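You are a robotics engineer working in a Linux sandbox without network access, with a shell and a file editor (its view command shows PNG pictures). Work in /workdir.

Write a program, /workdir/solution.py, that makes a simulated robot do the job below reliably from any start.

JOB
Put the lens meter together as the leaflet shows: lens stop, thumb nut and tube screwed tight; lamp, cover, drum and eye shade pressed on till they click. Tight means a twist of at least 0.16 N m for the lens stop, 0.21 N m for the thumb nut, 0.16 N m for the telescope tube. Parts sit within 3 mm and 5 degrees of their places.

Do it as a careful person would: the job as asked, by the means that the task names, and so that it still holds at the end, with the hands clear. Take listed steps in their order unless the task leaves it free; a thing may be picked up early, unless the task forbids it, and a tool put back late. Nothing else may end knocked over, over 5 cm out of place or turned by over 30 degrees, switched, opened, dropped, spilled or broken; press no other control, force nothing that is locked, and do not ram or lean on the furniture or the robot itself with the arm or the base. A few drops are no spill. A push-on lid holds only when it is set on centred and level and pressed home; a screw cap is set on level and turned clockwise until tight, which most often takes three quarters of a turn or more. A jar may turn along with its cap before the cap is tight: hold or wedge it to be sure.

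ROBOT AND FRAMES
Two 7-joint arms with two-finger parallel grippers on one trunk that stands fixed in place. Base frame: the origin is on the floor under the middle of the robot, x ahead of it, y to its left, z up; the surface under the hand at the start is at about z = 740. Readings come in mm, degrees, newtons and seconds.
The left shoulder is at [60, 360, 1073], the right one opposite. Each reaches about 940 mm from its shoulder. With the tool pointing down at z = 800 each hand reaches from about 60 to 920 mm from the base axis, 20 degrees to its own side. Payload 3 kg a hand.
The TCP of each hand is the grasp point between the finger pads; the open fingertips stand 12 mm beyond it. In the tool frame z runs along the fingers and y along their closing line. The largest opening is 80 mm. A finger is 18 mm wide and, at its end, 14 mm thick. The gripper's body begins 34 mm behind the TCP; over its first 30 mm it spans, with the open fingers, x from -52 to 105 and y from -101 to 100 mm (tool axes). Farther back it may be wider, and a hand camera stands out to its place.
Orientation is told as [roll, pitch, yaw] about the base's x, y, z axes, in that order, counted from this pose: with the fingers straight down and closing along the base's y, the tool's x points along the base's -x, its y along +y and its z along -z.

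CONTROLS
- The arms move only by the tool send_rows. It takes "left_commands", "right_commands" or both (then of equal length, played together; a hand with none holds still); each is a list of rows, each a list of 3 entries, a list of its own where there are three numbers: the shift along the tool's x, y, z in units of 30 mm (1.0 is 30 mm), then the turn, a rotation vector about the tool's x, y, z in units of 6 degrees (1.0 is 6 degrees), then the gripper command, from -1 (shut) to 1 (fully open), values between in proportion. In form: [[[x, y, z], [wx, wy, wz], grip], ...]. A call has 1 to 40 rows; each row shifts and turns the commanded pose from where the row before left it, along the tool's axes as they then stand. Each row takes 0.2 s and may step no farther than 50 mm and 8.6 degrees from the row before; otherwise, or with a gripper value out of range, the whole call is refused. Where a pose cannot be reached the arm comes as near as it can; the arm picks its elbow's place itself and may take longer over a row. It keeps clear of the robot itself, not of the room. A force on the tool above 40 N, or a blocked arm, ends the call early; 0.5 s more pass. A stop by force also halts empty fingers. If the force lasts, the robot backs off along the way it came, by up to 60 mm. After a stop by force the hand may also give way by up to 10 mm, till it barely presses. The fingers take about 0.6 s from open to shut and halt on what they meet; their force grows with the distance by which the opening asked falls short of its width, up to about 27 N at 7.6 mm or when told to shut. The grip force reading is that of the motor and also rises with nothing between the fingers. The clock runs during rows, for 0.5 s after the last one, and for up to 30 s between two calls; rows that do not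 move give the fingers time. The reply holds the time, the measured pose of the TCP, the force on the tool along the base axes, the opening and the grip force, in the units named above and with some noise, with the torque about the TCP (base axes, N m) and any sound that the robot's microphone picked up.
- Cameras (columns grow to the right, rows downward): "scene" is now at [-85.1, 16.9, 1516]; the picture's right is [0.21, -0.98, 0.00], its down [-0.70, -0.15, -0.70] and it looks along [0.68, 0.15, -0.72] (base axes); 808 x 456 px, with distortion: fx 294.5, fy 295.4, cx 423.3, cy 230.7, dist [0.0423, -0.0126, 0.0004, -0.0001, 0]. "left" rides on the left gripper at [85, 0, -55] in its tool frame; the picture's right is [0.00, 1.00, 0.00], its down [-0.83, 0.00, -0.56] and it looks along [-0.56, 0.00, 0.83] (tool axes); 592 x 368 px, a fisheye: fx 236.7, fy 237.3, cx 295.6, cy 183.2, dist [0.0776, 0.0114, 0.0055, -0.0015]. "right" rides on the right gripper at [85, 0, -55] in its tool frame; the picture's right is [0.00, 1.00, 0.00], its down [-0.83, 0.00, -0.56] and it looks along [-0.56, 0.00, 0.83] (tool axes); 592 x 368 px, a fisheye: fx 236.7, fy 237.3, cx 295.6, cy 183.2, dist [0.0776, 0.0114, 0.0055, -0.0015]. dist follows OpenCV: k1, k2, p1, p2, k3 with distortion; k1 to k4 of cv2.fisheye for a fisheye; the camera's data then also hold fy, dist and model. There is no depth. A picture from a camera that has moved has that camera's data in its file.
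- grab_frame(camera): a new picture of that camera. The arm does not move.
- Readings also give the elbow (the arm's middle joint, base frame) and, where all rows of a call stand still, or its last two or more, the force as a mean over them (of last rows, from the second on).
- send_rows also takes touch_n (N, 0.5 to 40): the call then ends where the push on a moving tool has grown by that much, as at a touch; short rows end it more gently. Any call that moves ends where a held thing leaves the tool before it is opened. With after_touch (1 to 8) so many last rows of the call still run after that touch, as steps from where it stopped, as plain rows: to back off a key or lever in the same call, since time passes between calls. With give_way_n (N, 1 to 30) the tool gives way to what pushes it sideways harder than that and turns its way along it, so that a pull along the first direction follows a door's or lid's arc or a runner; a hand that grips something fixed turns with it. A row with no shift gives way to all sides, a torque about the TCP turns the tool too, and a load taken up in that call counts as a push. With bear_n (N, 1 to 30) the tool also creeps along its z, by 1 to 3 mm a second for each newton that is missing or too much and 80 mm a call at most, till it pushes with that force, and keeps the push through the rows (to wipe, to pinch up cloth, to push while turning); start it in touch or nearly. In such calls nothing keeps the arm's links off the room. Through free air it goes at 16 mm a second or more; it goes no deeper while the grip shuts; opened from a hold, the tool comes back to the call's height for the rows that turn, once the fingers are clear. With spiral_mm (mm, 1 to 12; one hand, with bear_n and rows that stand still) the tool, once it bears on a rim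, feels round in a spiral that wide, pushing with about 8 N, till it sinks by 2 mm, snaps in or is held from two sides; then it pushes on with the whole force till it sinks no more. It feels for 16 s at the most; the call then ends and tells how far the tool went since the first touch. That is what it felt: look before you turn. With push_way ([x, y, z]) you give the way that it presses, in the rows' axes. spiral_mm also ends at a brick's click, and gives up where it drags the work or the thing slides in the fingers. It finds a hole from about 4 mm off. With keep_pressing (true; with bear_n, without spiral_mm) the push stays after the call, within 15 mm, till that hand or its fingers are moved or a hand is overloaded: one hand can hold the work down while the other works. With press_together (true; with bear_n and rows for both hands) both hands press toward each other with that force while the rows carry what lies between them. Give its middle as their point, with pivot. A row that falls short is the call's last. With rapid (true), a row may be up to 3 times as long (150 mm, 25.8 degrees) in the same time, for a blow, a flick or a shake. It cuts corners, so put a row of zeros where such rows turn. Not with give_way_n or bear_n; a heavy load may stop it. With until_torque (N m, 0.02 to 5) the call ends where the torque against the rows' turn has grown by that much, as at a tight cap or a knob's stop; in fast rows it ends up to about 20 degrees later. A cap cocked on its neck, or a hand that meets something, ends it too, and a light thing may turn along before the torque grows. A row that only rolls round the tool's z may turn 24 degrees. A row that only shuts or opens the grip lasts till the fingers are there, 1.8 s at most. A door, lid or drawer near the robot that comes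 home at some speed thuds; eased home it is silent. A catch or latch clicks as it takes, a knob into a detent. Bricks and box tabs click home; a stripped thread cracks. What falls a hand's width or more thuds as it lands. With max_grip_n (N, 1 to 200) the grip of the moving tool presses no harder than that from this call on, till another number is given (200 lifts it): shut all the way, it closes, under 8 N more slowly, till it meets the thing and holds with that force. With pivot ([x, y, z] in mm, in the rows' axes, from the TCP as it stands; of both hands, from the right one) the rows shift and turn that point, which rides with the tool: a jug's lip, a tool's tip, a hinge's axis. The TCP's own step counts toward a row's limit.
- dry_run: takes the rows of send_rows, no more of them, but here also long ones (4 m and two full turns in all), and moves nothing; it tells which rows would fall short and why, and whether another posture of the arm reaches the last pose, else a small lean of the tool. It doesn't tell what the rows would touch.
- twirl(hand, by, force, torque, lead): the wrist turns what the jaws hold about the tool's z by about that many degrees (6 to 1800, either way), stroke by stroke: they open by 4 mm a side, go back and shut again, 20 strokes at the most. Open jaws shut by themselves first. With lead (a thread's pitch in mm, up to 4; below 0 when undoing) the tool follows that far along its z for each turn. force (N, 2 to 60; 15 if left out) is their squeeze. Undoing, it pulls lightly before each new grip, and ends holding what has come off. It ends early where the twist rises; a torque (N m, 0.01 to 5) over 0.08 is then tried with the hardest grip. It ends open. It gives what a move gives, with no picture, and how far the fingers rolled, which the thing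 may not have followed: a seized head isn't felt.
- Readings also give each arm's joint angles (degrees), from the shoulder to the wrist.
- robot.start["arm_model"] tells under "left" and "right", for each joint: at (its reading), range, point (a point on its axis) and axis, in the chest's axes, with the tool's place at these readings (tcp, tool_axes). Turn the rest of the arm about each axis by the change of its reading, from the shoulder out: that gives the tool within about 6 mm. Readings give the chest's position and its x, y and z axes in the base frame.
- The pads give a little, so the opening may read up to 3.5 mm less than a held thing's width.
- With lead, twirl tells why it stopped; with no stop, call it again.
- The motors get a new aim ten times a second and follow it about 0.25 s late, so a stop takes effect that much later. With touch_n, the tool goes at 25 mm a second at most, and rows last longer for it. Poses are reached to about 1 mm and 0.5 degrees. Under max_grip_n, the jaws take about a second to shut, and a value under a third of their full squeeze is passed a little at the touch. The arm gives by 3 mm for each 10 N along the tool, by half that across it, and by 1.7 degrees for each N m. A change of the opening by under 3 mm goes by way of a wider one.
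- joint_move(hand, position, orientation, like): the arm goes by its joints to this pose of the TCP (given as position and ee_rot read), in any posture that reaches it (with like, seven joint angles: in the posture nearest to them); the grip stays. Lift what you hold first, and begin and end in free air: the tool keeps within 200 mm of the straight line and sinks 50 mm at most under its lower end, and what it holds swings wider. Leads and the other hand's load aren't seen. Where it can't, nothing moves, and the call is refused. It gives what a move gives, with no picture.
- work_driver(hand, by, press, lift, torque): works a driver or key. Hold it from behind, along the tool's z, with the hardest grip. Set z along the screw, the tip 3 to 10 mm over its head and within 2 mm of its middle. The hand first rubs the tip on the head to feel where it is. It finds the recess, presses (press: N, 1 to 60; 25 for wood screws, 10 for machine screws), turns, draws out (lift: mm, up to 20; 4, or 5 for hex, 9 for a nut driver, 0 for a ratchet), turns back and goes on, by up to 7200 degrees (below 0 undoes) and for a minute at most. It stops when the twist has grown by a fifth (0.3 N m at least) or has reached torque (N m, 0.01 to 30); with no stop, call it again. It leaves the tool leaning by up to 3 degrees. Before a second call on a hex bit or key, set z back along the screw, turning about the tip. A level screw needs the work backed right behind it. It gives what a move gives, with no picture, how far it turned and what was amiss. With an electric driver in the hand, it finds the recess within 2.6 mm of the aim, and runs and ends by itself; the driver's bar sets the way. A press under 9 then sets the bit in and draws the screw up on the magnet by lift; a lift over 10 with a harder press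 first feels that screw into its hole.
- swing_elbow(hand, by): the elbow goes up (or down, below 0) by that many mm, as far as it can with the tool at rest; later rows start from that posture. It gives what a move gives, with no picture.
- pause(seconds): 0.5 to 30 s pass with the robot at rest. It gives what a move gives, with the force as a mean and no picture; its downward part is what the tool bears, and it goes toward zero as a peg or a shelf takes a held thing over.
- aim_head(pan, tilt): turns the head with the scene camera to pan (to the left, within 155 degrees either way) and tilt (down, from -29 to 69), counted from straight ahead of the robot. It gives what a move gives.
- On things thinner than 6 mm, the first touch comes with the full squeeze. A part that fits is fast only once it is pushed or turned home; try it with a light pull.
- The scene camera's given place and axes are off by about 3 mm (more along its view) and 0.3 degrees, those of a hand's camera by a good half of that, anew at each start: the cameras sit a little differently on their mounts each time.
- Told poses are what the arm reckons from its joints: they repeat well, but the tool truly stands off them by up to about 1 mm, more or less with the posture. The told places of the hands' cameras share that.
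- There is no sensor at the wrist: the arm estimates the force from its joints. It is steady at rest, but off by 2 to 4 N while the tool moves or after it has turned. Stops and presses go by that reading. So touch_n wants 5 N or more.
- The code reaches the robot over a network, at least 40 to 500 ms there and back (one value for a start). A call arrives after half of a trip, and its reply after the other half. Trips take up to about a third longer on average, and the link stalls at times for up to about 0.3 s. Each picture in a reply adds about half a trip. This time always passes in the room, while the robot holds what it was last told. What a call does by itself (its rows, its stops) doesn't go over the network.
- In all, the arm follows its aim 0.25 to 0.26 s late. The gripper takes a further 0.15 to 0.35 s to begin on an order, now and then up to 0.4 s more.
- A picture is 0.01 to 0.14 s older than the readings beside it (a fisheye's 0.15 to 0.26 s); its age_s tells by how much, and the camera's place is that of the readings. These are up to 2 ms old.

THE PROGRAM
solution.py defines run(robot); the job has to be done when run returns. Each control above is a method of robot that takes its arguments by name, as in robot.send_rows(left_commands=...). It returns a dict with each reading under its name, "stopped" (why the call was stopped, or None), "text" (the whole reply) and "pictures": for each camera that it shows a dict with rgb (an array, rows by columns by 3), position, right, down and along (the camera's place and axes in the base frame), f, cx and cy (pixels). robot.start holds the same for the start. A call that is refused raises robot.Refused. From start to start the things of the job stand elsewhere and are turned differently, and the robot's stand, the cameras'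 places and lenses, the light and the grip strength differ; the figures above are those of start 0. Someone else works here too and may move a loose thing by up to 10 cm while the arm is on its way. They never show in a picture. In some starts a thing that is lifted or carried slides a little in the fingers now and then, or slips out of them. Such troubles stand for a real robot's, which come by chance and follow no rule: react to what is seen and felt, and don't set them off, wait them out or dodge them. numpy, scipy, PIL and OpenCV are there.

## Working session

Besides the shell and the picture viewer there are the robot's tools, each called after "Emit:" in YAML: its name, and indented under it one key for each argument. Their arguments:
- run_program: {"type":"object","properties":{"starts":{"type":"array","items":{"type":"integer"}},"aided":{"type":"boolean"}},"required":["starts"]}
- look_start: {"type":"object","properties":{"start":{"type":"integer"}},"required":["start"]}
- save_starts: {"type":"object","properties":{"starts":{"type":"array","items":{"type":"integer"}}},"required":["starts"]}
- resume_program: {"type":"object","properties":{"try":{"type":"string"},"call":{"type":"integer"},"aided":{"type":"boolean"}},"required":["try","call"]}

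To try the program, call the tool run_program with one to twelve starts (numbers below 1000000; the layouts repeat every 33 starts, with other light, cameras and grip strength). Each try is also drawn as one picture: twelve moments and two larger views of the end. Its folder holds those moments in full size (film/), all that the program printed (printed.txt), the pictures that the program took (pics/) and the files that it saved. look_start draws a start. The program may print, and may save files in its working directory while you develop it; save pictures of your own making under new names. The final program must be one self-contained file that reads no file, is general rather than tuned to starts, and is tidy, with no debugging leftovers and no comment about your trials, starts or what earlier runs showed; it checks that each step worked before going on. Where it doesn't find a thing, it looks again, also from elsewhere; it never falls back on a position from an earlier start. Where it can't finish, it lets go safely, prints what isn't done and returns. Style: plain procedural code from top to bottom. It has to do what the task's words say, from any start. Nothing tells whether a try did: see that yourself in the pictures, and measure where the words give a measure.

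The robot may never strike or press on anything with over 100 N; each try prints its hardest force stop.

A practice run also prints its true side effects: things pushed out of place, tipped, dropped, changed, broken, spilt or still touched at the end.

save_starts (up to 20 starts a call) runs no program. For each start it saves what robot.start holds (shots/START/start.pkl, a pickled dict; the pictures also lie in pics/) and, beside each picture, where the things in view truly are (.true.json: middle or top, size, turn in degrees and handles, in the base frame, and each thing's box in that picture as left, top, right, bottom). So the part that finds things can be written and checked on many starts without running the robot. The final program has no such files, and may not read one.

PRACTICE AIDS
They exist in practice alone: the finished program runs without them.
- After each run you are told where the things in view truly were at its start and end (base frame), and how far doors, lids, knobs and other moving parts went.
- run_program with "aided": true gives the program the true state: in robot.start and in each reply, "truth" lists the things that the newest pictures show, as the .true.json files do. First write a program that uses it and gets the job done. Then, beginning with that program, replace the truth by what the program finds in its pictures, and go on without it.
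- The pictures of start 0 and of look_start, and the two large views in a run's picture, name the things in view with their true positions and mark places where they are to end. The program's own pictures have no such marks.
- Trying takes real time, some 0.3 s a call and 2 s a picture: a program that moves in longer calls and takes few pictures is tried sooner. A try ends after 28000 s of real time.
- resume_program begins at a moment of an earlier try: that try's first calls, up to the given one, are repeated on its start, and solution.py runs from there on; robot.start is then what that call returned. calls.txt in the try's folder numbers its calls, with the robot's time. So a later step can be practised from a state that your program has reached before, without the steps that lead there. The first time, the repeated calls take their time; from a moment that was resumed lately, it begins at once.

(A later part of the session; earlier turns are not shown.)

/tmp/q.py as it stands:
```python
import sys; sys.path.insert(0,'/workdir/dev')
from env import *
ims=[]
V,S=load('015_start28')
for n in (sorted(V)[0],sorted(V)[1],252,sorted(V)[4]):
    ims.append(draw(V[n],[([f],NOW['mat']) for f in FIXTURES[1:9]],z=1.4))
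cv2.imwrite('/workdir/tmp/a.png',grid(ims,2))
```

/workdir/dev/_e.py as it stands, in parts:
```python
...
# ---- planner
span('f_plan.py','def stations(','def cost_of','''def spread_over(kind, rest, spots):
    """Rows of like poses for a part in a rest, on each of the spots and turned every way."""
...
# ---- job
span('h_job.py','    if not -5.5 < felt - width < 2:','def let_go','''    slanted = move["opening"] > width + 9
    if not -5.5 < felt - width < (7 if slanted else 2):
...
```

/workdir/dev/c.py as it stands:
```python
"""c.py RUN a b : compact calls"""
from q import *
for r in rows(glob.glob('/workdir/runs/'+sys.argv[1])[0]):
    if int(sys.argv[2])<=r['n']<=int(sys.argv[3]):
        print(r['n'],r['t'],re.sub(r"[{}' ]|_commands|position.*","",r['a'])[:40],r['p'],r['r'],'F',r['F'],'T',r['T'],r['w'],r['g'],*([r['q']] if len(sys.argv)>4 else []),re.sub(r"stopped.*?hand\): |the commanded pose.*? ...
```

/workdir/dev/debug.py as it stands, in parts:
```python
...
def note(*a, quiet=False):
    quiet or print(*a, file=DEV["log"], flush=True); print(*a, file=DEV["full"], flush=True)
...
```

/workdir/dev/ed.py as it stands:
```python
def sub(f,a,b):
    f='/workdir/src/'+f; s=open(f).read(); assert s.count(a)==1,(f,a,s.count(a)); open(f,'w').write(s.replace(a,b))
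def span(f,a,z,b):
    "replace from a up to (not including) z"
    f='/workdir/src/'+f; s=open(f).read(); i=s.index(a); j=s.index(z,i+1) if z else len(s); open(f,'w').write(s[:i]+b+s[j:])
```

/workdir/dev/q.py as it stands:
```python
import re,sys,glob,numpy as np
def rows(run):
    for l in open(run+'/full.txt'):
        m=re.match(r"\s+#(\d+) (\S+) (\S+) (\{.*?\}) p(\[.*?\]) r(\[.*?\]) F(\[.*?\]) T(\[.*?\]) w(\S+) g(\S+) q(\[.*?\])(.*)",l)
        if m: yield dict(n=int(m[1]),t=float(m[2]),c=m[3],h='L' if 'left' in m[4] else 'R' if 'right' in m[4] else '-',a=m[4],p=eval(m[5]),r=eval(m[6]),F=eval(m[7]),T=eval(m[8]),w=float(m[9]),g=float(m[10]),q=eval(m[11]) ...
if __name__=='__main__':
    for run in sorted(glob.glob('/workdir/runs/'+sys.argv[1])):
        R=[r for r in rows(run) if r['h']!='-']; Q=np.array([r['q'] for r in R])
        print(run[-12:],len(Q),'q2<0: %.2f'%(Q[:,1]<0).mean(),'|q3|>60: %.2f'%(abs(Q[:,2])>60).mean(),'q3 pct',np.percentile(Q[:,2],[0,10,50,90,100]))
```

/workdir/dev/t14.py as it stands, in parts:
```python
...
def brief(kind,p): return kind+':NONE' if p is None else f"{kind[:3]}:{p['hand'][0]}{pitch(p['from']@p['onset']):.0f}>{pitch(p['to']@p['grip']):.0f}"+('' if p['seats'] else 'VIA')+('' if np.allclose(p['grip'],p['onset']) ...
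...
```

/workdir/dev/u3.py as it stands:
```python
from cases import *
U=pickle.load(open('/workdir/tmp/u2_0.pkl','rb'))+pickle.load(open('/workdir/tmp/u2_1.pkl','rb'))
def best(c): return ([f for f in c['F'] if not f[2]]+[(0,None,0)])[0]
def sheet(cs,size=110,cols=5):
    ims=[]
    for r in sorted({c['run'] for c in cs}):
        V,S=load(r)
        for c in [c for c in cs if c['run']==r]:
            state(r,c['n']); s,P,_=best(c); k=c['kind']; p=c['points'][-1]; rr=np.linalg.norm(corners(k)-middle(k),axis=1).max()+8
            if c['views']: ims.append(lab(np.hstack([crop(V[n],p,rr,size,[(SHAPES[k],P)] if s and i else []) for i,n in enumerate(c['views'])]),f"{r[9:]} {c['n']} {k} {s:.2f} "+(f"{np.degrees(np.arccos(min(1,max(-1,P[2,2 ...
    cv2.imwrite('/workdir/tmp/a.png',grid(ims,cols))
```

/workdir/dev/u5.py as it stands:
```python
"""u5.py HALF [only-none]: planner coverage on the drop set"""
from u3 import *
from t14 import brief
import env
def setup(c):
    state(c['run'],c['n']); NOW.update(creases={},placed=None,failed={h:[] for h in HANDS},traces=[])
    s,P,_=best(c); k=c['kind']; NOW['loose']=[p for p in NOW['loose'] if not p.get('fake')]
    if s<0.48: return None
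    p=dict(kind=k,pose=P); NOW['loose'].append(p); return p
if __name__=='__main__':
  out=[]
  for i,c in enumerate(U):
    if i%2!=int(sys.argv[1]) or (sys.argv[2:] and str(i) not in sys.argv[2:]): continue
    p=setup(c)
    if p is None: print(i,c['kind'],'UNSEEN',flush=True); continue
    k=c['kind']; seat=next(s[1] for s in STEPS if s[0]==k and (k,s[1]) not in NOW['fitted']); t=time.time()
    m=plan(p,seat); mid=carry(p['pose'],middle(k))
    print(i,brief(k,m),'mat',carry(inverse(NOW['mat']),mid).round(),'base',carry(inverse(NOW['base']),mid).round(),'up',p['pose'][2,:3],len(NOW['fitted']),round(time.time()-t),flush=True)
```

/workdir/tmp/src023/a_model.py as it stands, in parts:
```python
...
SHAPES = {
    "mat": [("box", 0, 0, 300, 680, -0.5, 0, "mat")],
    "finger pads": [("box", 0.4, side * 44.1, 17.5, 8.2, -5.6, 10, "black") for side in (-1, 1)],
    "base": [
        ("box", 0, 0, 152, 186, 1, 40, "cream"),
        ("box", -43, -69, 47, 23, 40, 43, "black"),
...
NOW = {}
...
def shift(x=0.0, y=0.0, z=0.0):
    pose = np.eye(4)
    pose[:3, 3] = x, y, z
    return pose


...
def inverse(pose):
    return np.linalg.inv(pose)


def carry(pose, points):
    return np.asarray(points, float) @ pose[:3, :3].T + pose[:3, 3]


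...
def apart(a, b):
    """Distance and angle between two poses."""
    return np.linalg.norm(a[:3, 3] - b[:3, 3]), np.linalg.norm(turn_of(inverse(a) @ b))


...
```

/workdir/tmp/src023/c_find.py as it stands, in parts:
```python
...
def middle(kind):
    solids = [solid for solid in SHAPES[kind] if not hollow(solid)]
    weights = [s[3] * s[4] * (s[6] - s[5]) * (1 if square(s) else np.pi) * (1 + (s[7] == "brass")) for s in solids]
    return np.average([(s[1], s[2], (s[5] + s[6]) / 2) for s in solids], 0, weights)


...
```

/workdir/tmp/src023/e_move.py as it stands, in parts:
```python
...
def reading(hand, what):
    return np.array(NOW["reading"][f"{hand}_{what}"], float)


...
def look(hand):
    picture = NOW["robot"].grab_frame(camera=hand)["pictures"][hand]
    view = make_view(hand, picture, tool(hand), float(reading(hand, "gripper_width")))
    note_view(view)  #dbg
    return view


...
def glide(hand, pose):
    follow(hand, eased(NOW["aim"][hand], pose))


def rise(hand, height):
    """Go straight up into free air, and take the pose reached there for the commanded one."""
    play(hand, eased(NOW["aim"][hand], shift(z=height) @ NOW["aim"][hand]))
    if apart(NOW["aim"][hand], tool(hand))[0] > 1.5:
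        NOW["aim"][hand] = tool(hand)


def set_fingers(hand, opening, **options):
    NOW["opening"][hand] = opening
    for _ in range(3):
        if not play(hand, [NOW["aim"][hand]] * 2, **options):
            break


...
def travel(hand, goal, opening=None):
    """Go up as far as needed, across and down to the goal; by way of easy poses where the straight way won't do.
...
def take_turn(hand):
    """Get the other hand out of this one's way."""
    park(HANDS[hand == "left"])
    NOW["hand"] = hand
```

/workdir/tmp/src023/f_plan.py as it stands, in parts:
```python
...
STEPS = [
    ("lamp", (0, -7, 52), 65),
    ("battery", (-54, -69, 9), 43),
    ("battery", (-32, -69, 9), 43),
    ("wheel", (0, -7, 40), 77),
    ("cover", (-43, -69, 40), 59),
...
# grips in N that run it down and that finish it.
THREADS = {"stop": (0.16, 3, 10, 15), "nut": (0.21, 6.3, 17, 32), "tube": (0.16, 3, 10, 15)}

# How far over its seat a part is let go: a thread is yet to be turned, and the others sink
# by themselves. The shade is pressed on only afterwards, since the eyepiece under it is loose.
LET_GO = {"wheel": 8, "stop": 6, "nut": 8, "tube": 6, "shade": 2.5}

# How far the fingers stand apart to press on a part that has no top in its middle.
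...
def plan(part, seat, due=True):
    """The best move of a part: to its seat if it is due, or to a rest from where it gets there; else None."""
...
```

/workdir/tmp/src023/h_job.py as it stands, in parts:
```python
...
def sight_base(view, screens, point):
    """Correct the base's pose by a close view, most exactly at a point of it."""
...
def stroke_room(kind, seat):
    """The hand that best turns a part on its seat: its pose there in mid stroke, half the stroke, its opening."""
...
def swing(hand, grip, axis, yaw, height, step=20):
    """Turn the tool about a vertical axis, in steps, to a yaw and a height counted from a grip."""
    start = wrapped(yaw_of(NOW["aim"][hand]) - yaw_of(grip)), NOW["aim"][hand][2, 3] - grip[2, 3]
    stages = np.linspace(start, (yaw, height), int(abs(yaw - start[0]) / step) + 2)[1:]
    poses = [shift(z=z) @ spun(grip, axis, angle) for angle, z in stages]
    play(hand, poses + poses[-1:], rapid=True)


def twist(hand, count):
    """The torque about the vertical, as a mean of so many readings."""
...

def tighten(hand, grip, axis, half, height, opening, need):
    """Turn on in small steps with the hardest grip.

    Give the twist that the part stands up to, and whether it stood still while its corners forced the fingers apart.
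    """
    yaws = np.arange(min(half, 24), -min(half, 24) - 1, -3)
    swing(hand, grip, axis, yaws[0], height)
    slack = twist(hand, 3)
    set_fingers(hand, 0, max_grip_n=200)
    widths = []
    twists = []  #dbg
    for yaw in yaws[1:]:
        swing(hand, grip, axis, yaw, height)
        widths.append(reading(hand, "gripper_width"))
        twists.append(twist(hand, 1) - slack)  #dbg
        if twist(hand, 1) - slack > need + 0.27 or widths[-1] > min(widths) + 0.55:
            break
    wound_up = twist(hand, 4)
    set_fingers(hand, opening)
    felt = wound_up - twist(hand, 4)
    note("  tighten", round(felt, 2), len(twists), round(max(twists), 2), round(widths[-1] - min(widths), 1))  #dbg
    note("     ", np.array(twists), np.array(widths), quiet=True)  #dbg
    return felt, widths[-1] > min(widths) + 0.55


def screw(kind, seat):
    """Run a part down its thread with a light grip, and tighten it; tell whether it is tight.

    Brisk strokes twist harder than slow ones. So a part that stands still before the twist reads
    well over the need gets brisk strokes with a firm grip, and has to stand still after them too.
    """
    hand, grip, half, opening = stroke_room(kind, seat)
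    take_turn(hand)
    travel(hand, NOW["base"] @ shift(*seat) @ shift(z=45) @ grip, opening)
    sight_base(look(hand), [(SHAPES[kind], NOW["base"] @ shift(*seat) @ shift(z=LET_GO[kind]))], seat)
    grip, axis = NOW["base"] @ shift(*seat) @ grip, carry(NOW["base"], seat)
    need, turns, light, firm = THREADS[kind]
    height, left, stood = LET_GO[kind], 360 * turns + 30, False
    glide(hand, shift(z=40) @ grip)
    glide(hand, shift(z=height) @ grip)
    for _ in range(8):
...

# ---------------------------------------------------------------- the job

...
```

View /workdir/runs/023_start39/film.png

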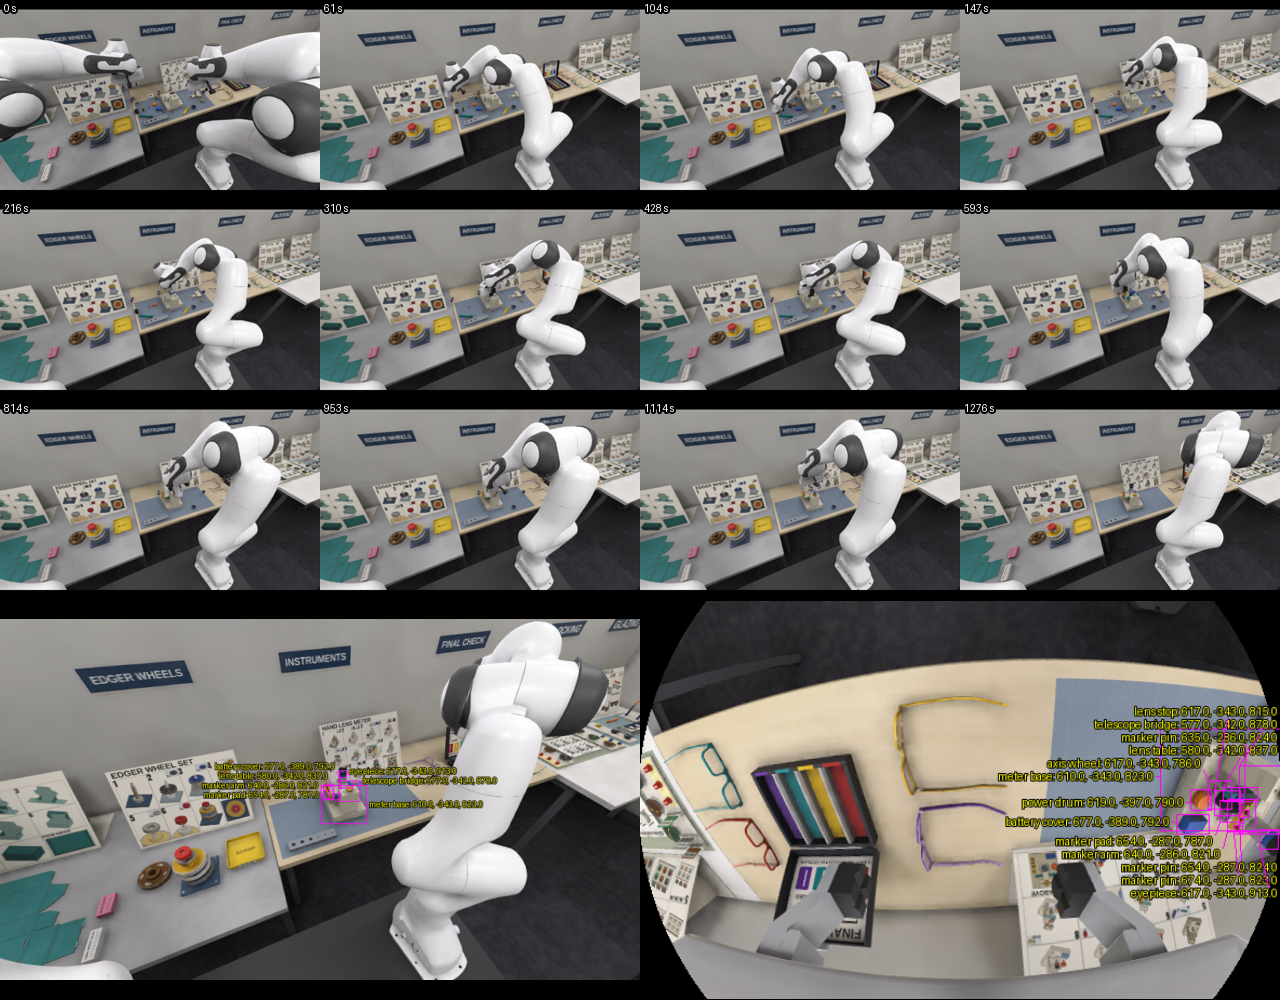

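```bash
cd /workdir/dev && ps aux | grep -c 'u[25].py'; ls -la ../tmp/u2_?.pkl; python c.py 023_start39 538 547 | cut -c1-230; echo; python c.py 023_start39 600 640 | cut -c1-200; echo; python c.py 023_start41 46 56| cut -c1-230; echo; python c.py 023_start48 73 83| cut -c1-230
```

```text
2
-rw-r--r-- 1 agent agent 325401 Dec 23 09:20 ../tmp/u2_0.pkl
-rw-r--r-- 1 agent agent  45736 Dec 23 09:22 ../tmp/u2_1.pkl
538 930.7 right:2,max_grip_n:32 [543.8, -344.1, 910.4] [0.1, 0.0, 81.4] F [-2.9, 3.1, -0.4] T [-0.28, 0.07, 0.15] 28.2 30.7   
539 932.9 right:8,rapid:True [544.3, -344.2, 910.3] [-0.1, 0.0, -68.5] F [0.6, 0.8, 1.9] T [0.01, -0.1, 0.12] 28.6 31.2   
540 934.3 right:2,max_grip_n:200 [544.2, -344.1, 909.2] [-0.1, 0.1, -69.0] F [0.8, 1.8, 0.0] T [-0.11, -0.21, 0.01] 37.4 0.1   
541 936.7 right:9,rapid:True [544.2, -343.8, 910.1] [0.3, 0.1, 81.4] F [-0.6, 1.8, -1.3] T [-0.14, 0.29, 0.01] 37.4 0.0   
542 938.1 right:2,max_grip_n:32 [543.3, -343.7, 910.0] [0.4, 0.2, 81.2] F [-3.3, 2.5, -2.0] T [-0.17, 0.05, 0.0] 28.2 31.2   
543 939.3 right:8,rapid:True [542.7, -343.0, 909.7] [0.3, 0.4, 50.4] F [-3.3, 3.5, -0.5] T [-0.21, 0.28, -0.04] 28.6 31.3  ~the force on the tool passed its limit at 40 N (the readings are from after the stop); ~
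544 940.7 right:2,max_grip_n:200 [542.7, -343.0, 909.7] [0.3, 0.3, 50.4] F [-1.3, 1.3, -1.2] T [-0.1, 0.18, 0.0] 37.6 0.1   
545 941.9 right:3,rapid:True [544.4, -344.4, 905.8] [0.0, 0.1, 80.6] F [-0.4, 2.8, -1.5] T [-0.3, 0.28, 0.07] 37.6 0.0   
546 943.3 right:2,max_grip_n:32 [543.1, -343.1, 905.4] [0.2, 0.1, 80.5] F [-5.7, 4.9, -0.4] T [-0.26, 0.11, 0.02] 28.4 30.6   
547 945.5 right:8,rapid:True [543.9, -344.4, 905.3] [0.1, 0.0, -69.0] F [-3.8, -3.7, 1.8] T [0.04, -0.34, 0.39] 28.6 31.4   

600 1013.3 seconds:0.5 [543.8, -341.8, 903.9] [0.0, 0.0, -5.9] F [1.4, 1.3, -2.1] T [-0.01, -0.01, -0.03] 37.2 0.0   
601 1015.1 right:6,rapid:True [544.8, -343.6, 904.3] [0.0, -0.1, 80.7] F [0.1, 3.8, -0.8] T [-0.36, 0.37, 0.01] 37.2 0.1   
602 1016.5 right:2,max_grip_n:32 [541.7, -343.0, 903.7] [0.3, 0.0, 80.5] F [-7.4, 5.0, -0.8] T [-0.37, 0.32, -0.03] 28.6 31.0   
603 1018.8 right:8,rapid:True [543.3, -345.6, 903.7] [0.0, -0.2, -69.5] F [-2.6, -4.2, -1.2] T [0.02, -0.51, 0.04] 28.2 31.0   
604 1020.6 right:2,max_grip_n:200 [543.3, -345.6, 903.7] [0.0, -0.2, -69.4] F [-0.2, -1.1, -2.0] T [0.07, -0.28, -0.13] 37.2 0.2   
605 1023.0 right:9,rapid:True [544.6, -344.2, 904.3] [-0.1, -0.2, 80.7] F [0.1, 1.6, -0.7] T [-0.13, 0.36, -0.03] 37.2 0.0   
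606 1024.1 right:2,max_grip_n:32 [541.0, -344.0, 905.5] [-0.1, -0.2, 80.1] F [-2.9, 1.3, 2.0] T [0.01, 0.21, -0.4] 28.6 31.1  ~the force on the tool passed its limit at 40 N (the readings are from aft
607 1025.4 right:2,max_grip_n:32 [541.0, -343.9, 903.4] [0.4, -0.1, 80.3] F [-4.4, 2.5, -0.5] T [-0.17, 0.21, -0.04] 28.6 31.4   
608 1027.0 right:8,rapid:True [544.1, -341.0, 903.3] [0.0, 0.2, 8.0] F [0.2, 3.2, -1.9] T [0.0, 0.11, -0.17] 28.6 30.6  ~the force on the tool passed its limit at 40 N (the readings are from after the
609 1028.2 right:2,max_grip_n:200 [544.1, -341.0, 903.3] [0.0, 0.3, 8.5] F [-0.1, 0.7, -1.6] T [-0.09, -0.04, -0.08] 37.6 0.1   
610 1029.8 right:5,rapid:True [544.5, -343.8, 905.0] [0.1, -0.2, 81.2] F [-0.5, 1.7, -2.6] T [-0.17, 0.27, -0.01] 37.6 0.1   
611 1031.2 right:2,max_grip_n:32 [541.0, -343.1, 903.9] [0.4, -0.2, 80.9] F [-9.2, 2.5, -0.8] T [-0.09, 0.62, -0.14] 28.6 30.9   
612 1033.4 right:8,rapid:True [543.2, -346.0, 904.1] [-0.2, 0.3, -68.7] F [-5.8, -4.7, -1.6] T [0.16, -0.52, 0.18] 28.2 30.9   
613 1035.4 right:2,max_grip_n:200 [543.1, -346.1, 904.1] [-0.1, 0.3, -68.8] F [0.8, -0.2, -1.5] T [0.08, -0.29, 0.02] 37.2 0.0   
614 1037.8 right:9,rapid:True [544.4, -343.8, 905.0] [0.2, 0.1, 81.0] F [-1.8, 2.5, -1.0] T [-0.29, 0.08, 0.04] 37.2 0.1   
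615 1039.2 right:2,max_grip_n:32 [540.5, -343.3, 903.7] [0.5, 0.1, 80.8] F [-13.6, 3.8, 1.6] T [-0.15, 0.33, -0.01] 28.6 30.5   
616 1041.5 right:8,rapid:True [543.7, -350.1, 904.4] [0.0, 0.1, -69.1] F [-0.3, -12.8, 1.7] T [-0.09, -0.08, 0.22] 27.9 30.5   
617 1043.1 right:2,max_grip_n:200 [543.9, -349.4, 904.7] [0.1, 0.1, -69.0] F [3.8, 0.1, 0.8] T [-0.01, 0.01, -0.12] 37.4 0.2   
618 1044.9 right:6,rapid:True [543.7, -341.7, 904.8] [0.3, 0.2, 30.6] F [-0.2, 10.0, -0.4] T [-0.16, 0.28, -0.05] 38.5 3.7   
619 1046.0 seconds:0.5 [543.6, -341.8, 904.8] [0.3, 0.2, 30.5] F [-0.5, 9.9, 0.8] T [-0.17, 0.29, -0.06] 38.5 3.3   
620 1047.1 seconds:0.5 [543.6, -341.8, 904.8] [0.3, 0.2, 30.5] F [-0.2, 10.1, -0.4] T [-0.19, 0.29, -0.06] 38.5 3.8   
621 1048.5 right:2,max_grip_n:200 [541.4, -338.8, 904.4] [0.1, 0.2, 31.0] F [-9.3, 15.6, 0.5] T [-0.24, 0.21, 0.15] 28.6 31.1   
622 1049.5 right:2,rapid:True [541.0, -339.1, 904.4] [0.0, 0.4, 28.2] F [-10.0, 14.6, 0.4] T [-0.29, 0.17, 0.4] 28.8 31.3   
623 1050.5 right:2,rapid:True [540.9, -339.3, 904.3] [0.4, 0.3, 25.3] F [-9.5, 12.7, 1.0] T [-0.19, 0.17, 0.22] 29.0 31.1   
624 1051.5 right:2,rapid:True [541.2, -339.3, 904.3] [0.1, 0.3, 22.1] F [-9.6, 12.0, -0.1] T [0.15, 0.14, 0.25] 29.3 31.3   
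625 1052.6 right:2,rapid:True [541.7, -339.3, 904.3] [0.0, 0.4, 19.2] F [-6.8, 12.0, -0.5] T [0.06, 0.34, 0.15] 29.5 31.1   
626 1053.7 seconds:0.5 [541.6, -339.3, 904.3] [0.0, 0.4, 19.0] F [-7.5, 13.5, 0.9] T [0.07, 0.31, 0.15] 29.5 30.8   
627 1054.8 seconds:0.5 [541.6, -339.3, 904.3] [0.0, 0.4, 19.0] F [-6.9, 12.7, 0.2] T [-0.01, 0.34, -0.03] 29.5 31.4   
628 1055.9 seconds:0.5 [541.7, -339.3, 904.3] [0.0, 0.4, 18.9] F [-7.7, 13.3, 0.6] T [-0.02, 0.23, 0.01] 29.5 31.4   
629 1057.7 right:2 [541.6, -339.2, 904.3] [0.0, 0.4, 19.0] F [0.8, 1.0, -0.6] T [-0.07, 0.12, 0.04] 37.4 0.1   
630 1058.8 seconds:0.5 [541.6, -339.2, 904.3] [0.0, 0.4, 19.0] F [0.9, 0.9, -0.6] T [-0.06, 0.14, 0.02] 37.4 0.1   
631 1059.9 seconds:0.5 [541.6, -339.2, 904.3] [0.0, 0.4, 19.0] F [1.0, 1.2, -0.5] T [-0.1, 0.14, 0.02] 37.4 0.1   
632 1061.0 seconds:0.5 [541.6, -339.2, 904.3] [0.0, 0.4, 19.0] F [0.9, 1.2, -0.6] T [-0.09, 0.13, 0.02] 37.4 0.1   
633 1062.4 right:4 [544.3, -343.9, 950.0] [-0.1, 0.2, 18.0] F [1.8, 1.8, -0.7] T [-0.18, 0.16, 0.08] 37.4 0.0   
636 1064.1 right:1 [544.3, -343.9, 950.0] [-0.1, 0.2, 18.0] F [1.0, 2.0, -0.4] T [-0.2, 0.08, 0.1] 37.4 0.0   
637 1066.0 right:6 [544.4, -343.9, 957.6] [-0.1, 0.1, 1.2] F [1.9, 1.4, -2.2] T [-0.17, 0.14, -0.05] 14.3 0.0   
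638 1071.1 right:24,touch_n:9 [544.2, -343.6, 918.2] [-0.1, 0.1, 1.2] F [-0.4, 1.4, 2.7] T [-0.14, 0.03, 0.03] 14.3 0.0  ~~; ~ 
639 1072.0 hand:right, [544.2, -343.6, 918.2] [-0.1, 0.1, 1.2] F [-0.9, 1.0, 2.7] T [-0.1, 0.02, 0.03] 14.3 0.0   
640 1073.4 right:4 [544.3, -343.5, 953.6] [-0.1, 0.1, 1.2] F [-1.3, 0.4, 1.6] T [-0.05, -0.12, -0.03] 14.3 0.0   

46 98.6 right:2,max_grip_n:200 [485.4, 279.0, 788.5] [-0.1, 0.1, 60.0] F [0.2, -0.3, -0.7] T [0.02, 0.0, 0.06] 13.1 28.9   
49 103.2 right:18 [589.1, 49.2, 843.6] [0.0, 0.0, 11.6] F [0.7, -0.4, -2.4] T [0.03, 0.02, 0.37] 13.1 28.8   
51 104.9 right:3 [589.2, 48.2, 833.9] [0.1, 0.0, 11.6] F [-1.1, -0.4, -3.0] T [-0.01, -0.16, 0.32] 13.1 28.7   
52 109.5 right:20,touch_n:7 [589.6, 48.2, 797.1] [0.0, 0.0, 11.6] F [2.8, 1.0, 0.1] T [-0.14, 0.25, 0.04] 13.1 28.8  ~the force on the tool passed its limit at 40 N (the readings are from after the stop); ~
53 110.4 hand:right, [589.6, 48.2, 797.1] [0.0, 0.0, 11.6] F [2.3, 0.7, 0.1] T [-0.11, 0.27, 0.02] 13.1 28.7   
54 111.8 right:2 [589.6, 48.2, 797.2] [0.0, 0.0, 11.6] F [1.3, 0.5, 0.6] T [-0.09, 0.27, 0.03] 21.2 0.1   
55 113.2 right:4 [589.5, 48.6, 837.4] [0.1, 0.0, 11.6] F [1.5, 0.9, -1.4] T [-0.15, 0.19, -0.06] 21.2 0.1   

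73 161.9 left:2,max_grip_n:200 [703.1, 122.2, 788.8] [-0.3, -0.3, -19.8] F [-1.3, -0.2, -0.7] T [-0.02, -0.13, 0.06] 12.9 37.0   
76 169.2 left:28 [571.7, -78.8, 844.3] [0.1, -0.3, -111.1] F [-1.8, 0.6, -2.5] T [-0.2, 0.09, 0.27] 12.9 36.9   
78 171.4 left:3 [571.8, -78.9, 835.3] [0.2, -0.3, -111.1] F [-1.2, 1.9, -4.0] T [-0.28, 0.15, 0.24] 12.9 36.9   
79 176.5 left:21,touch_n:7 [571.9, -80.2, 796.6] [0.1, -0.3, -111.1] F [-1.9, -1.9, 2.7] T [0.18, -0.05, 0.03] 12.9 37.4  ~the force on the tool passed its limit at 40 N (the readings are from after the stop); ~
80 177.6 hand:left, [571.8, -80.2, 796.6] [0.1, -0.3, -111.1] F [-1.5, -1.7, 1.4] T [0.2, -0.07, 0.04] 12.9 36.6   
81 179.0 left:2 [571.8, -80.2, 796.6] [0.1, -0.3, -111.1] F [0.1, -1.6, 0.1] T [0.15, 0.09, 0.02] 20.8 0.0   
82 180.6 left:4 [572.1, -79.9, 836.5] [0.1, -0.3, -111.1] F [-0.6, -1.6, -1.7] T [0.22, -0.02, -0.18] 20.8 0.1   
```

```bash
cd /workdir && cat > dev/_t.py <<'E'
from ed import *
span('h_job.py','def tighten(','# ---------------------------------------------------------------- the job','''def tighten(hand, grip, axis, half, height, opening, need):
    """Turn on in small steps with the hardest grip.

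    Give the twist that the part surely stands up to, and whether it stood still while its corners
    forced the fingers apart, which takes a twist in proportion to their squeeze.
    """
    yaws = np.arange(min(half, 24), -min(half, 24) - 1, -3)
    swing(hand, grip, axis, yaws[0], height)
    slack = twist(hand, 3)
    set_fingers(hand, 0, max_grip_n=200)
    squeeze, widths = reading(hand, "grip_force"), []
    twists = []  #dbg
    for yaw in yaws[1:]:
        swing(hand, grip, axis, yaw, height)
        widths.append(reading(hand, "gripper_width"))
        twists.append(twist(hand, 1) - slack)  #dbg
        stands = widths[-1] > min(widths) + 0.55
        if stands or twist(hand, 1) - slack > 2.8 * need:
            break
    wound_up = twist(hand, 4)
    set_fingers(hand, opening)
    felt = wound_up - twist(hand, 4)
    note("  tighten", round(felt, 2), len(twists), round(max(twists), 2), round(widths[-1] - min(widths), 1))  #dbg
    note("     ", np.array(twists), np.array(widths), quiet=True)  #dbg
    return max(felt - TWIST_NOISE, stands * TWIST_PER_NEWTON * squeeze), stands


def screw(kind, seat):
    """Run a part down its thread with a light grip, and tighten it; tell whether it is tight.

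    Brisk strokes twist harder than slow ones. So a part that stands still before it is surely
    tight gets brisk strokes with a firm grip, and has to stand still after them too.
    """
    hand, hold, half, opening = stroke_room(kind, seat)
    need, turns, light, firm = THREADS[kind]
    height, left, stood = LET_GO[kind], 360 * turns + 30, False
    take_turn(hand)
    travel(hand, NOW["base"] @ shift(*seat) @ shift(z=45) @ hold, opening)
    for _ in range(8):
        sight_base(look(hand), [(SHAPES[kind], NOW["base"] @ shift(*seat) @ shift(z=height))], seat)
        grip, axis = NOW["base"] @ shift(*seat) @ hold, carry(NOW["base"], seat)
        glide(hand, shift(z=40) @ grip)
        glide(hand, shift(z=height) @ grip)
        count = int(np.ceil(left / 2 / half))
        for stroke in [left / count] * count:
            swing(hand, grip, axis, stroke / 2, height)
            set_fingers(hand, 0, max_grip_n=firm if stood else light)
            height = max(0, height - LET_GO[kind] / turns * stroke / 360)
            swing(hand, grip, axis, -stroke / 2, height - 0.6, 24 if stood else 15)
            set_fingers(hand, opening, max_grip_n=200)
        sure, stands = tighten(hand, grip, axis, half, height, opening, need)
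        rise(hand, 45)
        if sure > need or (stood and stands):
            return True
        left, stood = 600 if stands else 240, stood or stands
    return False


''')
sub('f_plan.py','''"tube": (0.16, 3, 10, 15)}
''','''"tube": (0.16, 3, 10, 15)}

# How far a felt twist may be off, and the least twist that slipping fingers give for each N of grip.
TWIST_NOISE = 0.15
TWIST_PER_NEWTON = 0.0075
''')
E
cd dev && python _t.py; grep -A1 tighten ../runs/023_start{42,38,51}/full.txt | cut -c1-200
```

```text
../runs/023_start42/full.txt:  tighten 0.4 3 0.46 0.0
../runs/023_start42/full.txt-      [0.16 0.21 0.46] [32. 32. 32.]
--
../runs/023_start42/full.txt:  tighten -0.12 16 0.3 0.0
../runs/023_start42/full.txt-      [ 0.22  0.25  0.3   0.2   0.07  0.21  0.17  0.23  0.14  0.18  0.14  0.23 -0.04 -0.14  0.12  0.11] [29.1 29.1 29.1 29.1 29.1 29.1 28.9 28.9 28.9 28.9 28.9 28.9 28.9 2
--
../runs/023_start42/full.txt:  tighten -0.03 12 0.19 0.8
../runs/023_start42/full.txt-      [ 0.07  0.14  0.18  0.19  0.02  0.1   0.13 -0.06  0.16  0.09  0.19  0.01] [29.4 29.4 29.4 29.4 29.4 29.1 28.9 28.6 28.3 28.3 28.6 29.1]
--
../runs/023_start42/full.txt:  tighten 0.15 5 0.31 0.8
../runs/023_start42/full.txt-      [ 0.31  0.15  0.28 -0.09  0.1 ] [28.6 28.6 28.9 29.1 29.4]
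--
../runs/023_start42/full.txt:  tighten 0.42 2 0.64 0.3
../runs/023_start42/full.txt-      [0.17 0.64] [31.2 31.5]
--
../runs/023_start38/full.txt:  tighten 0.09 1 0.43 0.0
../runs/023_start38/full.txt-      [0.43] [31.]
--
../runs/023_start38/full.txt:  tighten 0.29 2 0.52 0.3
../runs/023_start38/full.txt-      [0.32 0.52] [31.2 31.5]
--
../runs/023_start38/full.txt:  tighten 0.38 1 0.55 0.0
../runs/023_start38/full.txt-      [0.55] [31.2]
--
../runs/023_start38/full.txt:  tighten 0.23 9 0.54 0.0
../runs/023_start38/full.txt-      [0.21 0.08 0.18 0.05 0.15 0.17 0.24 0.41 0.54] [29.4 29.4 29.3 29.1 29.  28.5 28.2 28.2 28.2]
--
../runs/023_start38/full.txt:  tighten 0.1 12 0.28 0.6
../runs/023_start38/full.txt-      [-0.02 -0.02 -0.04  0.1   0.07 -0.08  0.03 -0.02  0.28  0.25  0.15  0.13] [29.1 29.3 29.4 29.4 29.3 29.1 28.8 28.5 28.2 28.2 28.5 28.8]
--
../runs/023_start38/full.txt:  tighten 0.12 3 0.27 0.6
../runs/023_start38/full.txt-      [ 0.27 -0.03  0.1 ] [28.5 28.8 29.1]
--
../runs/023_start38/full.txt:  tighten 0.37 5 0.41 0.6
../runs/023_start38/full.txt-      [-0.06  0.05  0.15  0.33  0.41] [31.5 31.2 31.2 31.4 31.8]
--
../runs/023_start51/full.txt:  tighten 0.54 1 0.67 0.0
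../runs/023_start51/full.txt-      [0.67] [31.3]
--
../runs/023_start51/full.txt:  tighten 0.2 10 0.42 0.8
../runs/023_start51/full.txt-      [ 0.11  0.12  0.03 -0.05 -0.05  0.42  0.36  0.27  0.23  0.28] [29.2 29.2 28.9 28.6 28.1 28.1 28.1 28.1 28.6 28.9]
--
../runs/023_start51/full.txt:  tighten 0.28 10 0.51 0.0
../runs/023_start51/full.txt-      [0.26 0.25 0.14 0.1  0.13 0.17 0.23 0.07 0.23 0.51] [29.2 29.4 29.4 29.4 29.2 28.9 28.6 28.4 28.1 28.1]
--
../runs/023_start51/full.txt:  tighten 0.17 10 0.5 0.0
../runs/023_start51/full.txt-      [ 0.29  0.3   0.17  0.28  0.18  0.2   0.07  0.12 -0.01  0.5 ] [29.2 29.2 29.4 29.4 29.2 29.2 28.9 28.6 28.1 28.1]
--
../runs/023_start51/full.txt:  tighten 0.16 13 0.3 0.8
../runs/023_start51/full.txt-      [ 0.29  0.3   0.29  0.2   0.12  0.14  0.03 -0.12 -0.17  0.15  0.29  0.19  0.26] [28.9 29.2 29.4 29.4 29.4 29.2 28.9 28.6 28.1 28.1 28.4 28.6 28.9]
--
../runs/023_start51/full.txt:  tighten 0.26 3 0.51 0.6
../runs/023_start51/full.txt-      [0.41 0.34 0.51] [28.6 28.9 29.2]
--
../runs/023_start51/full.txt:  tighten 0.56 7 0.64 0.0
../runs/023_start51/full.txt-      [0.26 0.29 0.2  0.35 0.2  0.15 0.64] [32.7 32.7 32.4 32.1 31.6 31.3 31.3]
```

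```bash
cd /workdir && for s in 14 17 19 20 26 4; do echo == $s; grep -E '^NUT (sweep|light)' runs/021_start$s/log.txt | awk '{printf "%s/%s g%s %s|",$3,$4,($2=="light"?$5:$7),($2=="light"?$6:$8)}' | tr -d '(,'; echo; done
```

```text
== 14
1700.0/g g9.4 -14.0|1870.0/g g9.1 -177.0|2040.0/g g10.5 12.0|2210.0/g g8.8 -132.0|2380.0/g g5.0 -139.0|12/1.5 g15.0 -140.0|12/1.5 g11.2 -141.0|17/1.5 g16.8 -142.0|17/1.5 g16.8 -143.0|21/1.5 g19.7 -145.0|21/1.5 g18.6 -146.0|21/8 g21.6 -146.0|21/8 g22.5 -146.0|21/24 g22.6 -148.0|21/24 g20.0 -149.0|21/24 g22.6 -150.0|200/1.5 g44.8 -157.0|200/1.5 g44.8 -158.0|200/24 g44.7 -160.0|200/10 g45.2 -140.0|
== 17
1700.0/g g10.2 145.0|1870.0/g g10.4 -17.0|2040.0/g g4.8 164.0|2210.0/g g8.2 32.0|2380.0/g g9.2 25.0|12/1.5 g13.9 25.0|12/1.5 g13.1 24.0|17/1.5 g19.8 23.0|17/1.5 g18.3 22.0|21/1.5 g21.4 21.0|21/1.5 g22.6 20.0|21/8 g20.9 20.0|21/8 g19.4 20.0|21/24 g18.3 18.0|21/24 g18.4 18.0|21/24 g20.0 17.0|200/1.5 g40.2 10.0|200/1.5 g39.9 9.0|200/24 g40.1 8.0|200/10 g39.8 56.0|
== 19
1700.0/g g8.5 47.0|1870.0/g g7.9 -124.0|2040.0/g g7.8 70.0|2210.0/g g8.4 -90.0|2380.0/g g6.0 -97.0|12/1.5 g12.4 -98.0|12/1.5 g11.7 -98.0|17/1.5 g17.8 -99.0|17/1.5 g17.6 -100.0|21/1.5 g20.4 -103.0|21/1.5 g21.2 -104.0|21/8 g21.1 -104.0|21/8 g20.7 -104.0|21/24 g20.8 -106.0|21/24 g20.9 -106.0|21/24 g20.8 -107.0|200/1.5 g20.7 -107.0|200/1.5 g20.6 -108.0|200/24 g20.9 -108.0|200/10 g21.1 -107.0|
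== 20
1700.0/g g5.8 165.0|1870.0/g g7.8 -6.0|2040.0/g g7.3 -170.0|2210.0/g g9.0 31.0|2380.0/g g7.7 24.0|12/1.5 g12.3 23.0|12/1.5 g12.6 23.0|17/1.5 g17.8 22.0|17/1.5 g17.8 21.0|21/1.5 g20.3 19.0|21/1.5 g20.0 18.0|21/8 g18.2 17.0|21/8 g22.3 17.0|21/24 g23.0 16.0|21/24 g23.2 15.0|21/24 g19.9 15.0|200/1.5 g26.8 14.0|200/1.5 g27.0 13.0|200/24 g27.2 11.0|200/10 g27.3 59.0|
== 26
1700.0/g g8.3 120.0|1870.0/g g7.9 -50.0|2040.0/g g6.1 142.0|2210.0/g g9.3 -10.0|2380.0/g g8.5 -13.0|12/1.5 g13.2 -14.0|12/1.5 g14.0 -14.0|17/1.5 g18.3 -15.0|17/1.5 g18.6 -16.0|21/1.5 g23.4 -17.0|21/1.5 g23.6 -18.0|21/8 g18.7 -18.0|21/8 g17.8 -18.0|21/24 g17.6 -19.0|21/24 g18.3 -20.0|21/24 g18.7 -20.0|200/1.5 g43.8 -28.0|200/1.5 g43.5 -29.0|200/24 g43.5 -31.0|200/10 g43.7 14.0|
== 4
1700.0/g g5.7 48.0|1870.0/g g8.7 -124.0|2040.0/g g10.2 66.0|2210.0/g g7.9 -80.0|2380.0/g g9.2 -84.0|12/1.5 g11.9 -84.0|12/1.5 g12.3 -84.0|17/1.5 g17.4 -85.0|17/1.5 g18.6 -86.0|21/1.5 g23.2 -87.0|21/1.5 g23.2 -88.0|21/8 g18.9 -89.0|21/8 g19.0 -89.0|21/24 g19.3 -89.0|21/24 g18.6 -89.0|21/24 g19.7 -91.0|200/1.5 g41.3 -98.0|200/1.5 g41.3 -99.0|200/24 g40.9 -101.0|200/10 g40.9 -59.0|
```

```bash
cd /workdir && sleep 560; ps aux | grep 'u[25].py' | cut -c1-150; ls -la tmp/u2_?.pkl tmp/u5*
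```

```text
agent    12557  0.0  0.1   5260  4208 ?        SN   08:43   0:00 sh -c python u2.py 0; python u2.py 1; python u5.py 0 > ../tmp/u5_0.txt; python u5.py 
-rw-r--r-- 1 agent agent 325401 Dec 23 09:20 tmp/u2_0.pkl
-rw-r--r-- 1 agent agent 161456 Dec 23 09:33 tmp/u2_1.pkl
-rw-r--r-- 1 agent agent   1191 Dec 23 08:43 tmp/u5_0.txt
-rw-r--r-- 1 agent agent   1180 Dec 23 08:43 tmp/u5_1.txt
```

```bash
cd /workdir/dev && (OMP_NUM_THREADS=1 timeout 280 python u5.py 0 > ../tmp/u6_0.txt 2>&1 ;  OMP_NUM_THREADS=1 timeout 280 python u5.py 1 > ../tmp/u6_1.txt 2>&1); cat ../tmp/u6_?.txt | wc -l; grep -hE 'NONE|UNSEEN|Error' ../tmp/u6_?.txt; echo; grep -hE '\(([3-9][0-9]|2[5-9])\)' ../tmp/u6_?.txt
```

```text
127
8 stop:NONE mat [71. 40. 17.] base [-99.   4.  17.] up [-1.  0.  0.] 0 4
12 pin:NONE mat [-150.  162.    5.] base [-197. -228.    5.] up [-1.  0. -0.] 0 3
18 tube UNSEEN
20 lamp:NONE mat [-20. 287.  12.] base [-289.  -38.   12.] up [-0. -0. -1.] 0 7
22 eyepiece:NONE mat [29. 14. 55.] base [-17.  17.  55.] up [-1. -0. -0.] 0 4
24 table:NONE mat [174. 114.   9.] base [-120.  160.    9.] up [-0. -0.  1.] 0 4
30 stop:NONE mat [-41. 229.  17.] base [-230.  -57.   17.] up [-1. -0.  0.] 0 4
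34 bridge UNSEEN
38 arm:NONE mat [  28. -179.    9.] base [196.  15.   9.] up [-1.    0.03  0.  ] 0 2
42 bridge UNSEEN
50 tube UNSEEN
58 stop:NONE mat [-114.  254.   32.] base [-308. -139.   32.] up [-0.95  0.   -0.31] 0 3
60 pin:NONE mat [  24. -190.    5.] base [147. -48.   5.] up [-1.  0. -0.] 0 3
66 shade:NONE mat [ 42. -29.  59.] base [30.  6. 59.] up [-0.75 -0.   -0.66] 0 2
96 lamp:NONE mat [-81. -14.   8.] base [ -18. -108.    8.] up [-0.99 -0.    0.15] 0 3
100 tube UNSEEN
122 cover:NONE mat [-65. 163.  20.] base [-180. -107.   20.] up [-0.33  0.04 -0.94] 0 2
27 pin:NONE mat [-29. -59.  46.] base [ 57. -40.  46.] up [-0.98  0.   -0.18] 0 2
29 pin:NONE mat [-70. 364.   5.] base [-365.  -89.    5.] up [-1. -0. -0.] 0 2
45 battery:NONE mat [ -16. -200.    7.] base [220. -28.   7.] up [-1.  0. -0.] 0 3
49 nut UNSEEN
77 battery:NONE mat [-24. 314.   7.] base [-313.  -59.    7.] up [-1.  0. -0.] 0 3
103 lamp:NONE mat [ 84. -17.  48.] base [ 6. 37. 48.] up [-0.99  0.    0.15] 0 3
107 pin:NONE mat [ 34. -38.  45.] base [ 22. -14.  45.] up [-1.  0.  0.] 0 3
113 eyepiece:NONE mat [ 104. -545.   15.] base [533.   2.  15.] up [-1. -0. -0.] 0 3
125 pin:NONE mat [ -73. -196.    5.] base [ 178. -132.    5.] up [-1. -0. -0.] 0 3

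41 pin:r-32>-32VIA[-25.  -0.  -0.](27) mat [-29. -95.   5.] base [115. -46.   5.] up [-1. -0. -0.] 0 3
```

```bash
cd /workdir/dev && sleep 420; ps aux | grep 'u[25].py' | cut -c1-50,100-170; cat > u6.py <<'E'
"""u6.py ids : plan with the neighbours taken away"""
from u5 import *
for i in map(int,sys.argv[1:]):
    c=U[i]; p=setup(c); k=c['kind']; seat=next(s[1] for s in STEPS if s[0]==k)
    near=[(q['kind'],round(apart(q['pose'],p['pose'])[0])) for q in NOW['loose'] if q is not p and apart(q['pose'],p['pose'])[0]<70]
    NOW['loose']=[q for q in NOW['loose'] if q is p or apart(q['pose'],p['pose'])[0]>110]
    m=plan(p,seat); mid=carry(p['pose'],middle(k))
    print(i,brief(k,m),'mat',carry(inverse(NOW['mat']),mid).round(),'base',carry(inverse(NOW['base']),mid).round(),'axis',(inverse(NOW['base'])@p['pose'])[:3,2],near,flush=True)
E
OMP_NUM_THREADS=1 python u6.py 8 12 20 22 24 30 38 58 60 66 96 122 27 29 45 77 103 107 113 125
```

```text
agent    12557  0.0  0.1   5260  4208 ?        SN  1; python u5.py 0 > ../tmp/u5_0.txt; python u5.py 1 > ../tmp/u5_1.txt
8 stop:NONE mat [71. 40. 17.] base [-99.   4.  17.] axis [0.22 0.98 0.  ] [('drum', 65), ('cover', 54)]
12 pin:NONE mat [-150.  162.    5.] base [-197. -228.    5.] axis [ 0.69  0.72 -0.  ] []
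20 lamp:NONE mat [-20. 287.  12.] base [-289.  -38.   12.] axis [ 0. -0. -1.] [('stop', 39), ('pin', 67)]
22 eyepiece:NONE mat [29. 14. 55.] base [-17.  17.  55.] axis [-0.49 -0.87 -0.  ] []
24 tab:l0>-0VIA[-8.  0. -0.](14) mat [174. 114.   9.] base [-120.  160.    9.] axis [ 0. -0.  1.] [('wheel', 52)]
30 sto:r-0>-0VIA(9) mat [-41. 229.  17.] base [-230.  -57.   17.] axis [ 0.44 -0.9  -0.  ] [('lamp', 51), ('cover', 61)]
38 arm:r2>2VIA(16) mat [  28. -179.    9.] base [196.  15.   9.] axis [0.39 0.92 0.  ] []
58 stop:NONE mat [-114.  254.   32.] base [-308. -139.   32.] axis [ 0.62  0.72 -0.31] []
60 pin:r8>-82VIA(10) mat [  24. -190.    5.] base [147. -48.   5.] axis [ 0.99 -0.16 -0.  ] [('pin', 15)]
66 shade:NONE mat [ 42. -29.  59.] base [30.  6. 59.] axis [ 0.67  0.33 -0.66] []
96 lamp:NONE mat [-81. -14.   8.] base [ -18. -108.    8.] axis [0.3  0.94 0.15] [('arm', 53)]
122 cover:NONE mat [-65. 163.  20.] base [-180. -107.   20.] axis [-0.07 -0.32 -0.94] [('battery', 68)]
27 pin:NONE mat [-29. -59.  46.] base [ 57. -40.  46.] axis [ 0.85  0.49 -0.18] []
29 pin:l-8>-8VIA(13) mat [-70. 364.   5.] base [-365.  -89.    5.] axis [-0.93 -0.37 -0.  ] [('battery', 26)]
45 bat:r24>-66VIA(8) mat [ -16. -200.    7.] base [220. -28.   7.] axis [-0.08  1.   -0.  ] []
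77 bat:l8>-82VIA(10) mat [-24. 314.   7.] base [-313.  -59.    7.] axis [-0.42  0.91 -0.  ] [('lamp', 4)]
103 lamp:NONE mat [ 84. -17.  48.] base [ 6. 37. 48.] axis [ 0.85 -0.51  0.15] []
107 pin:NONE mat [ 34. -38.  45.] base [ 22. -14.  45.] axis [-0.14 -0.99  0.  ] []
113 eyepiece:NONE mat [ 104. -545.   15.] base [533.   2.  15.] axis [-0.48 -0.87 -0.  ] []
125 pin:l8>-82VIA(10) mat [ -73. -196.    5.] base [ 178. -132.    5.] axis [ 0.84  0.54 -0.  ] []
```

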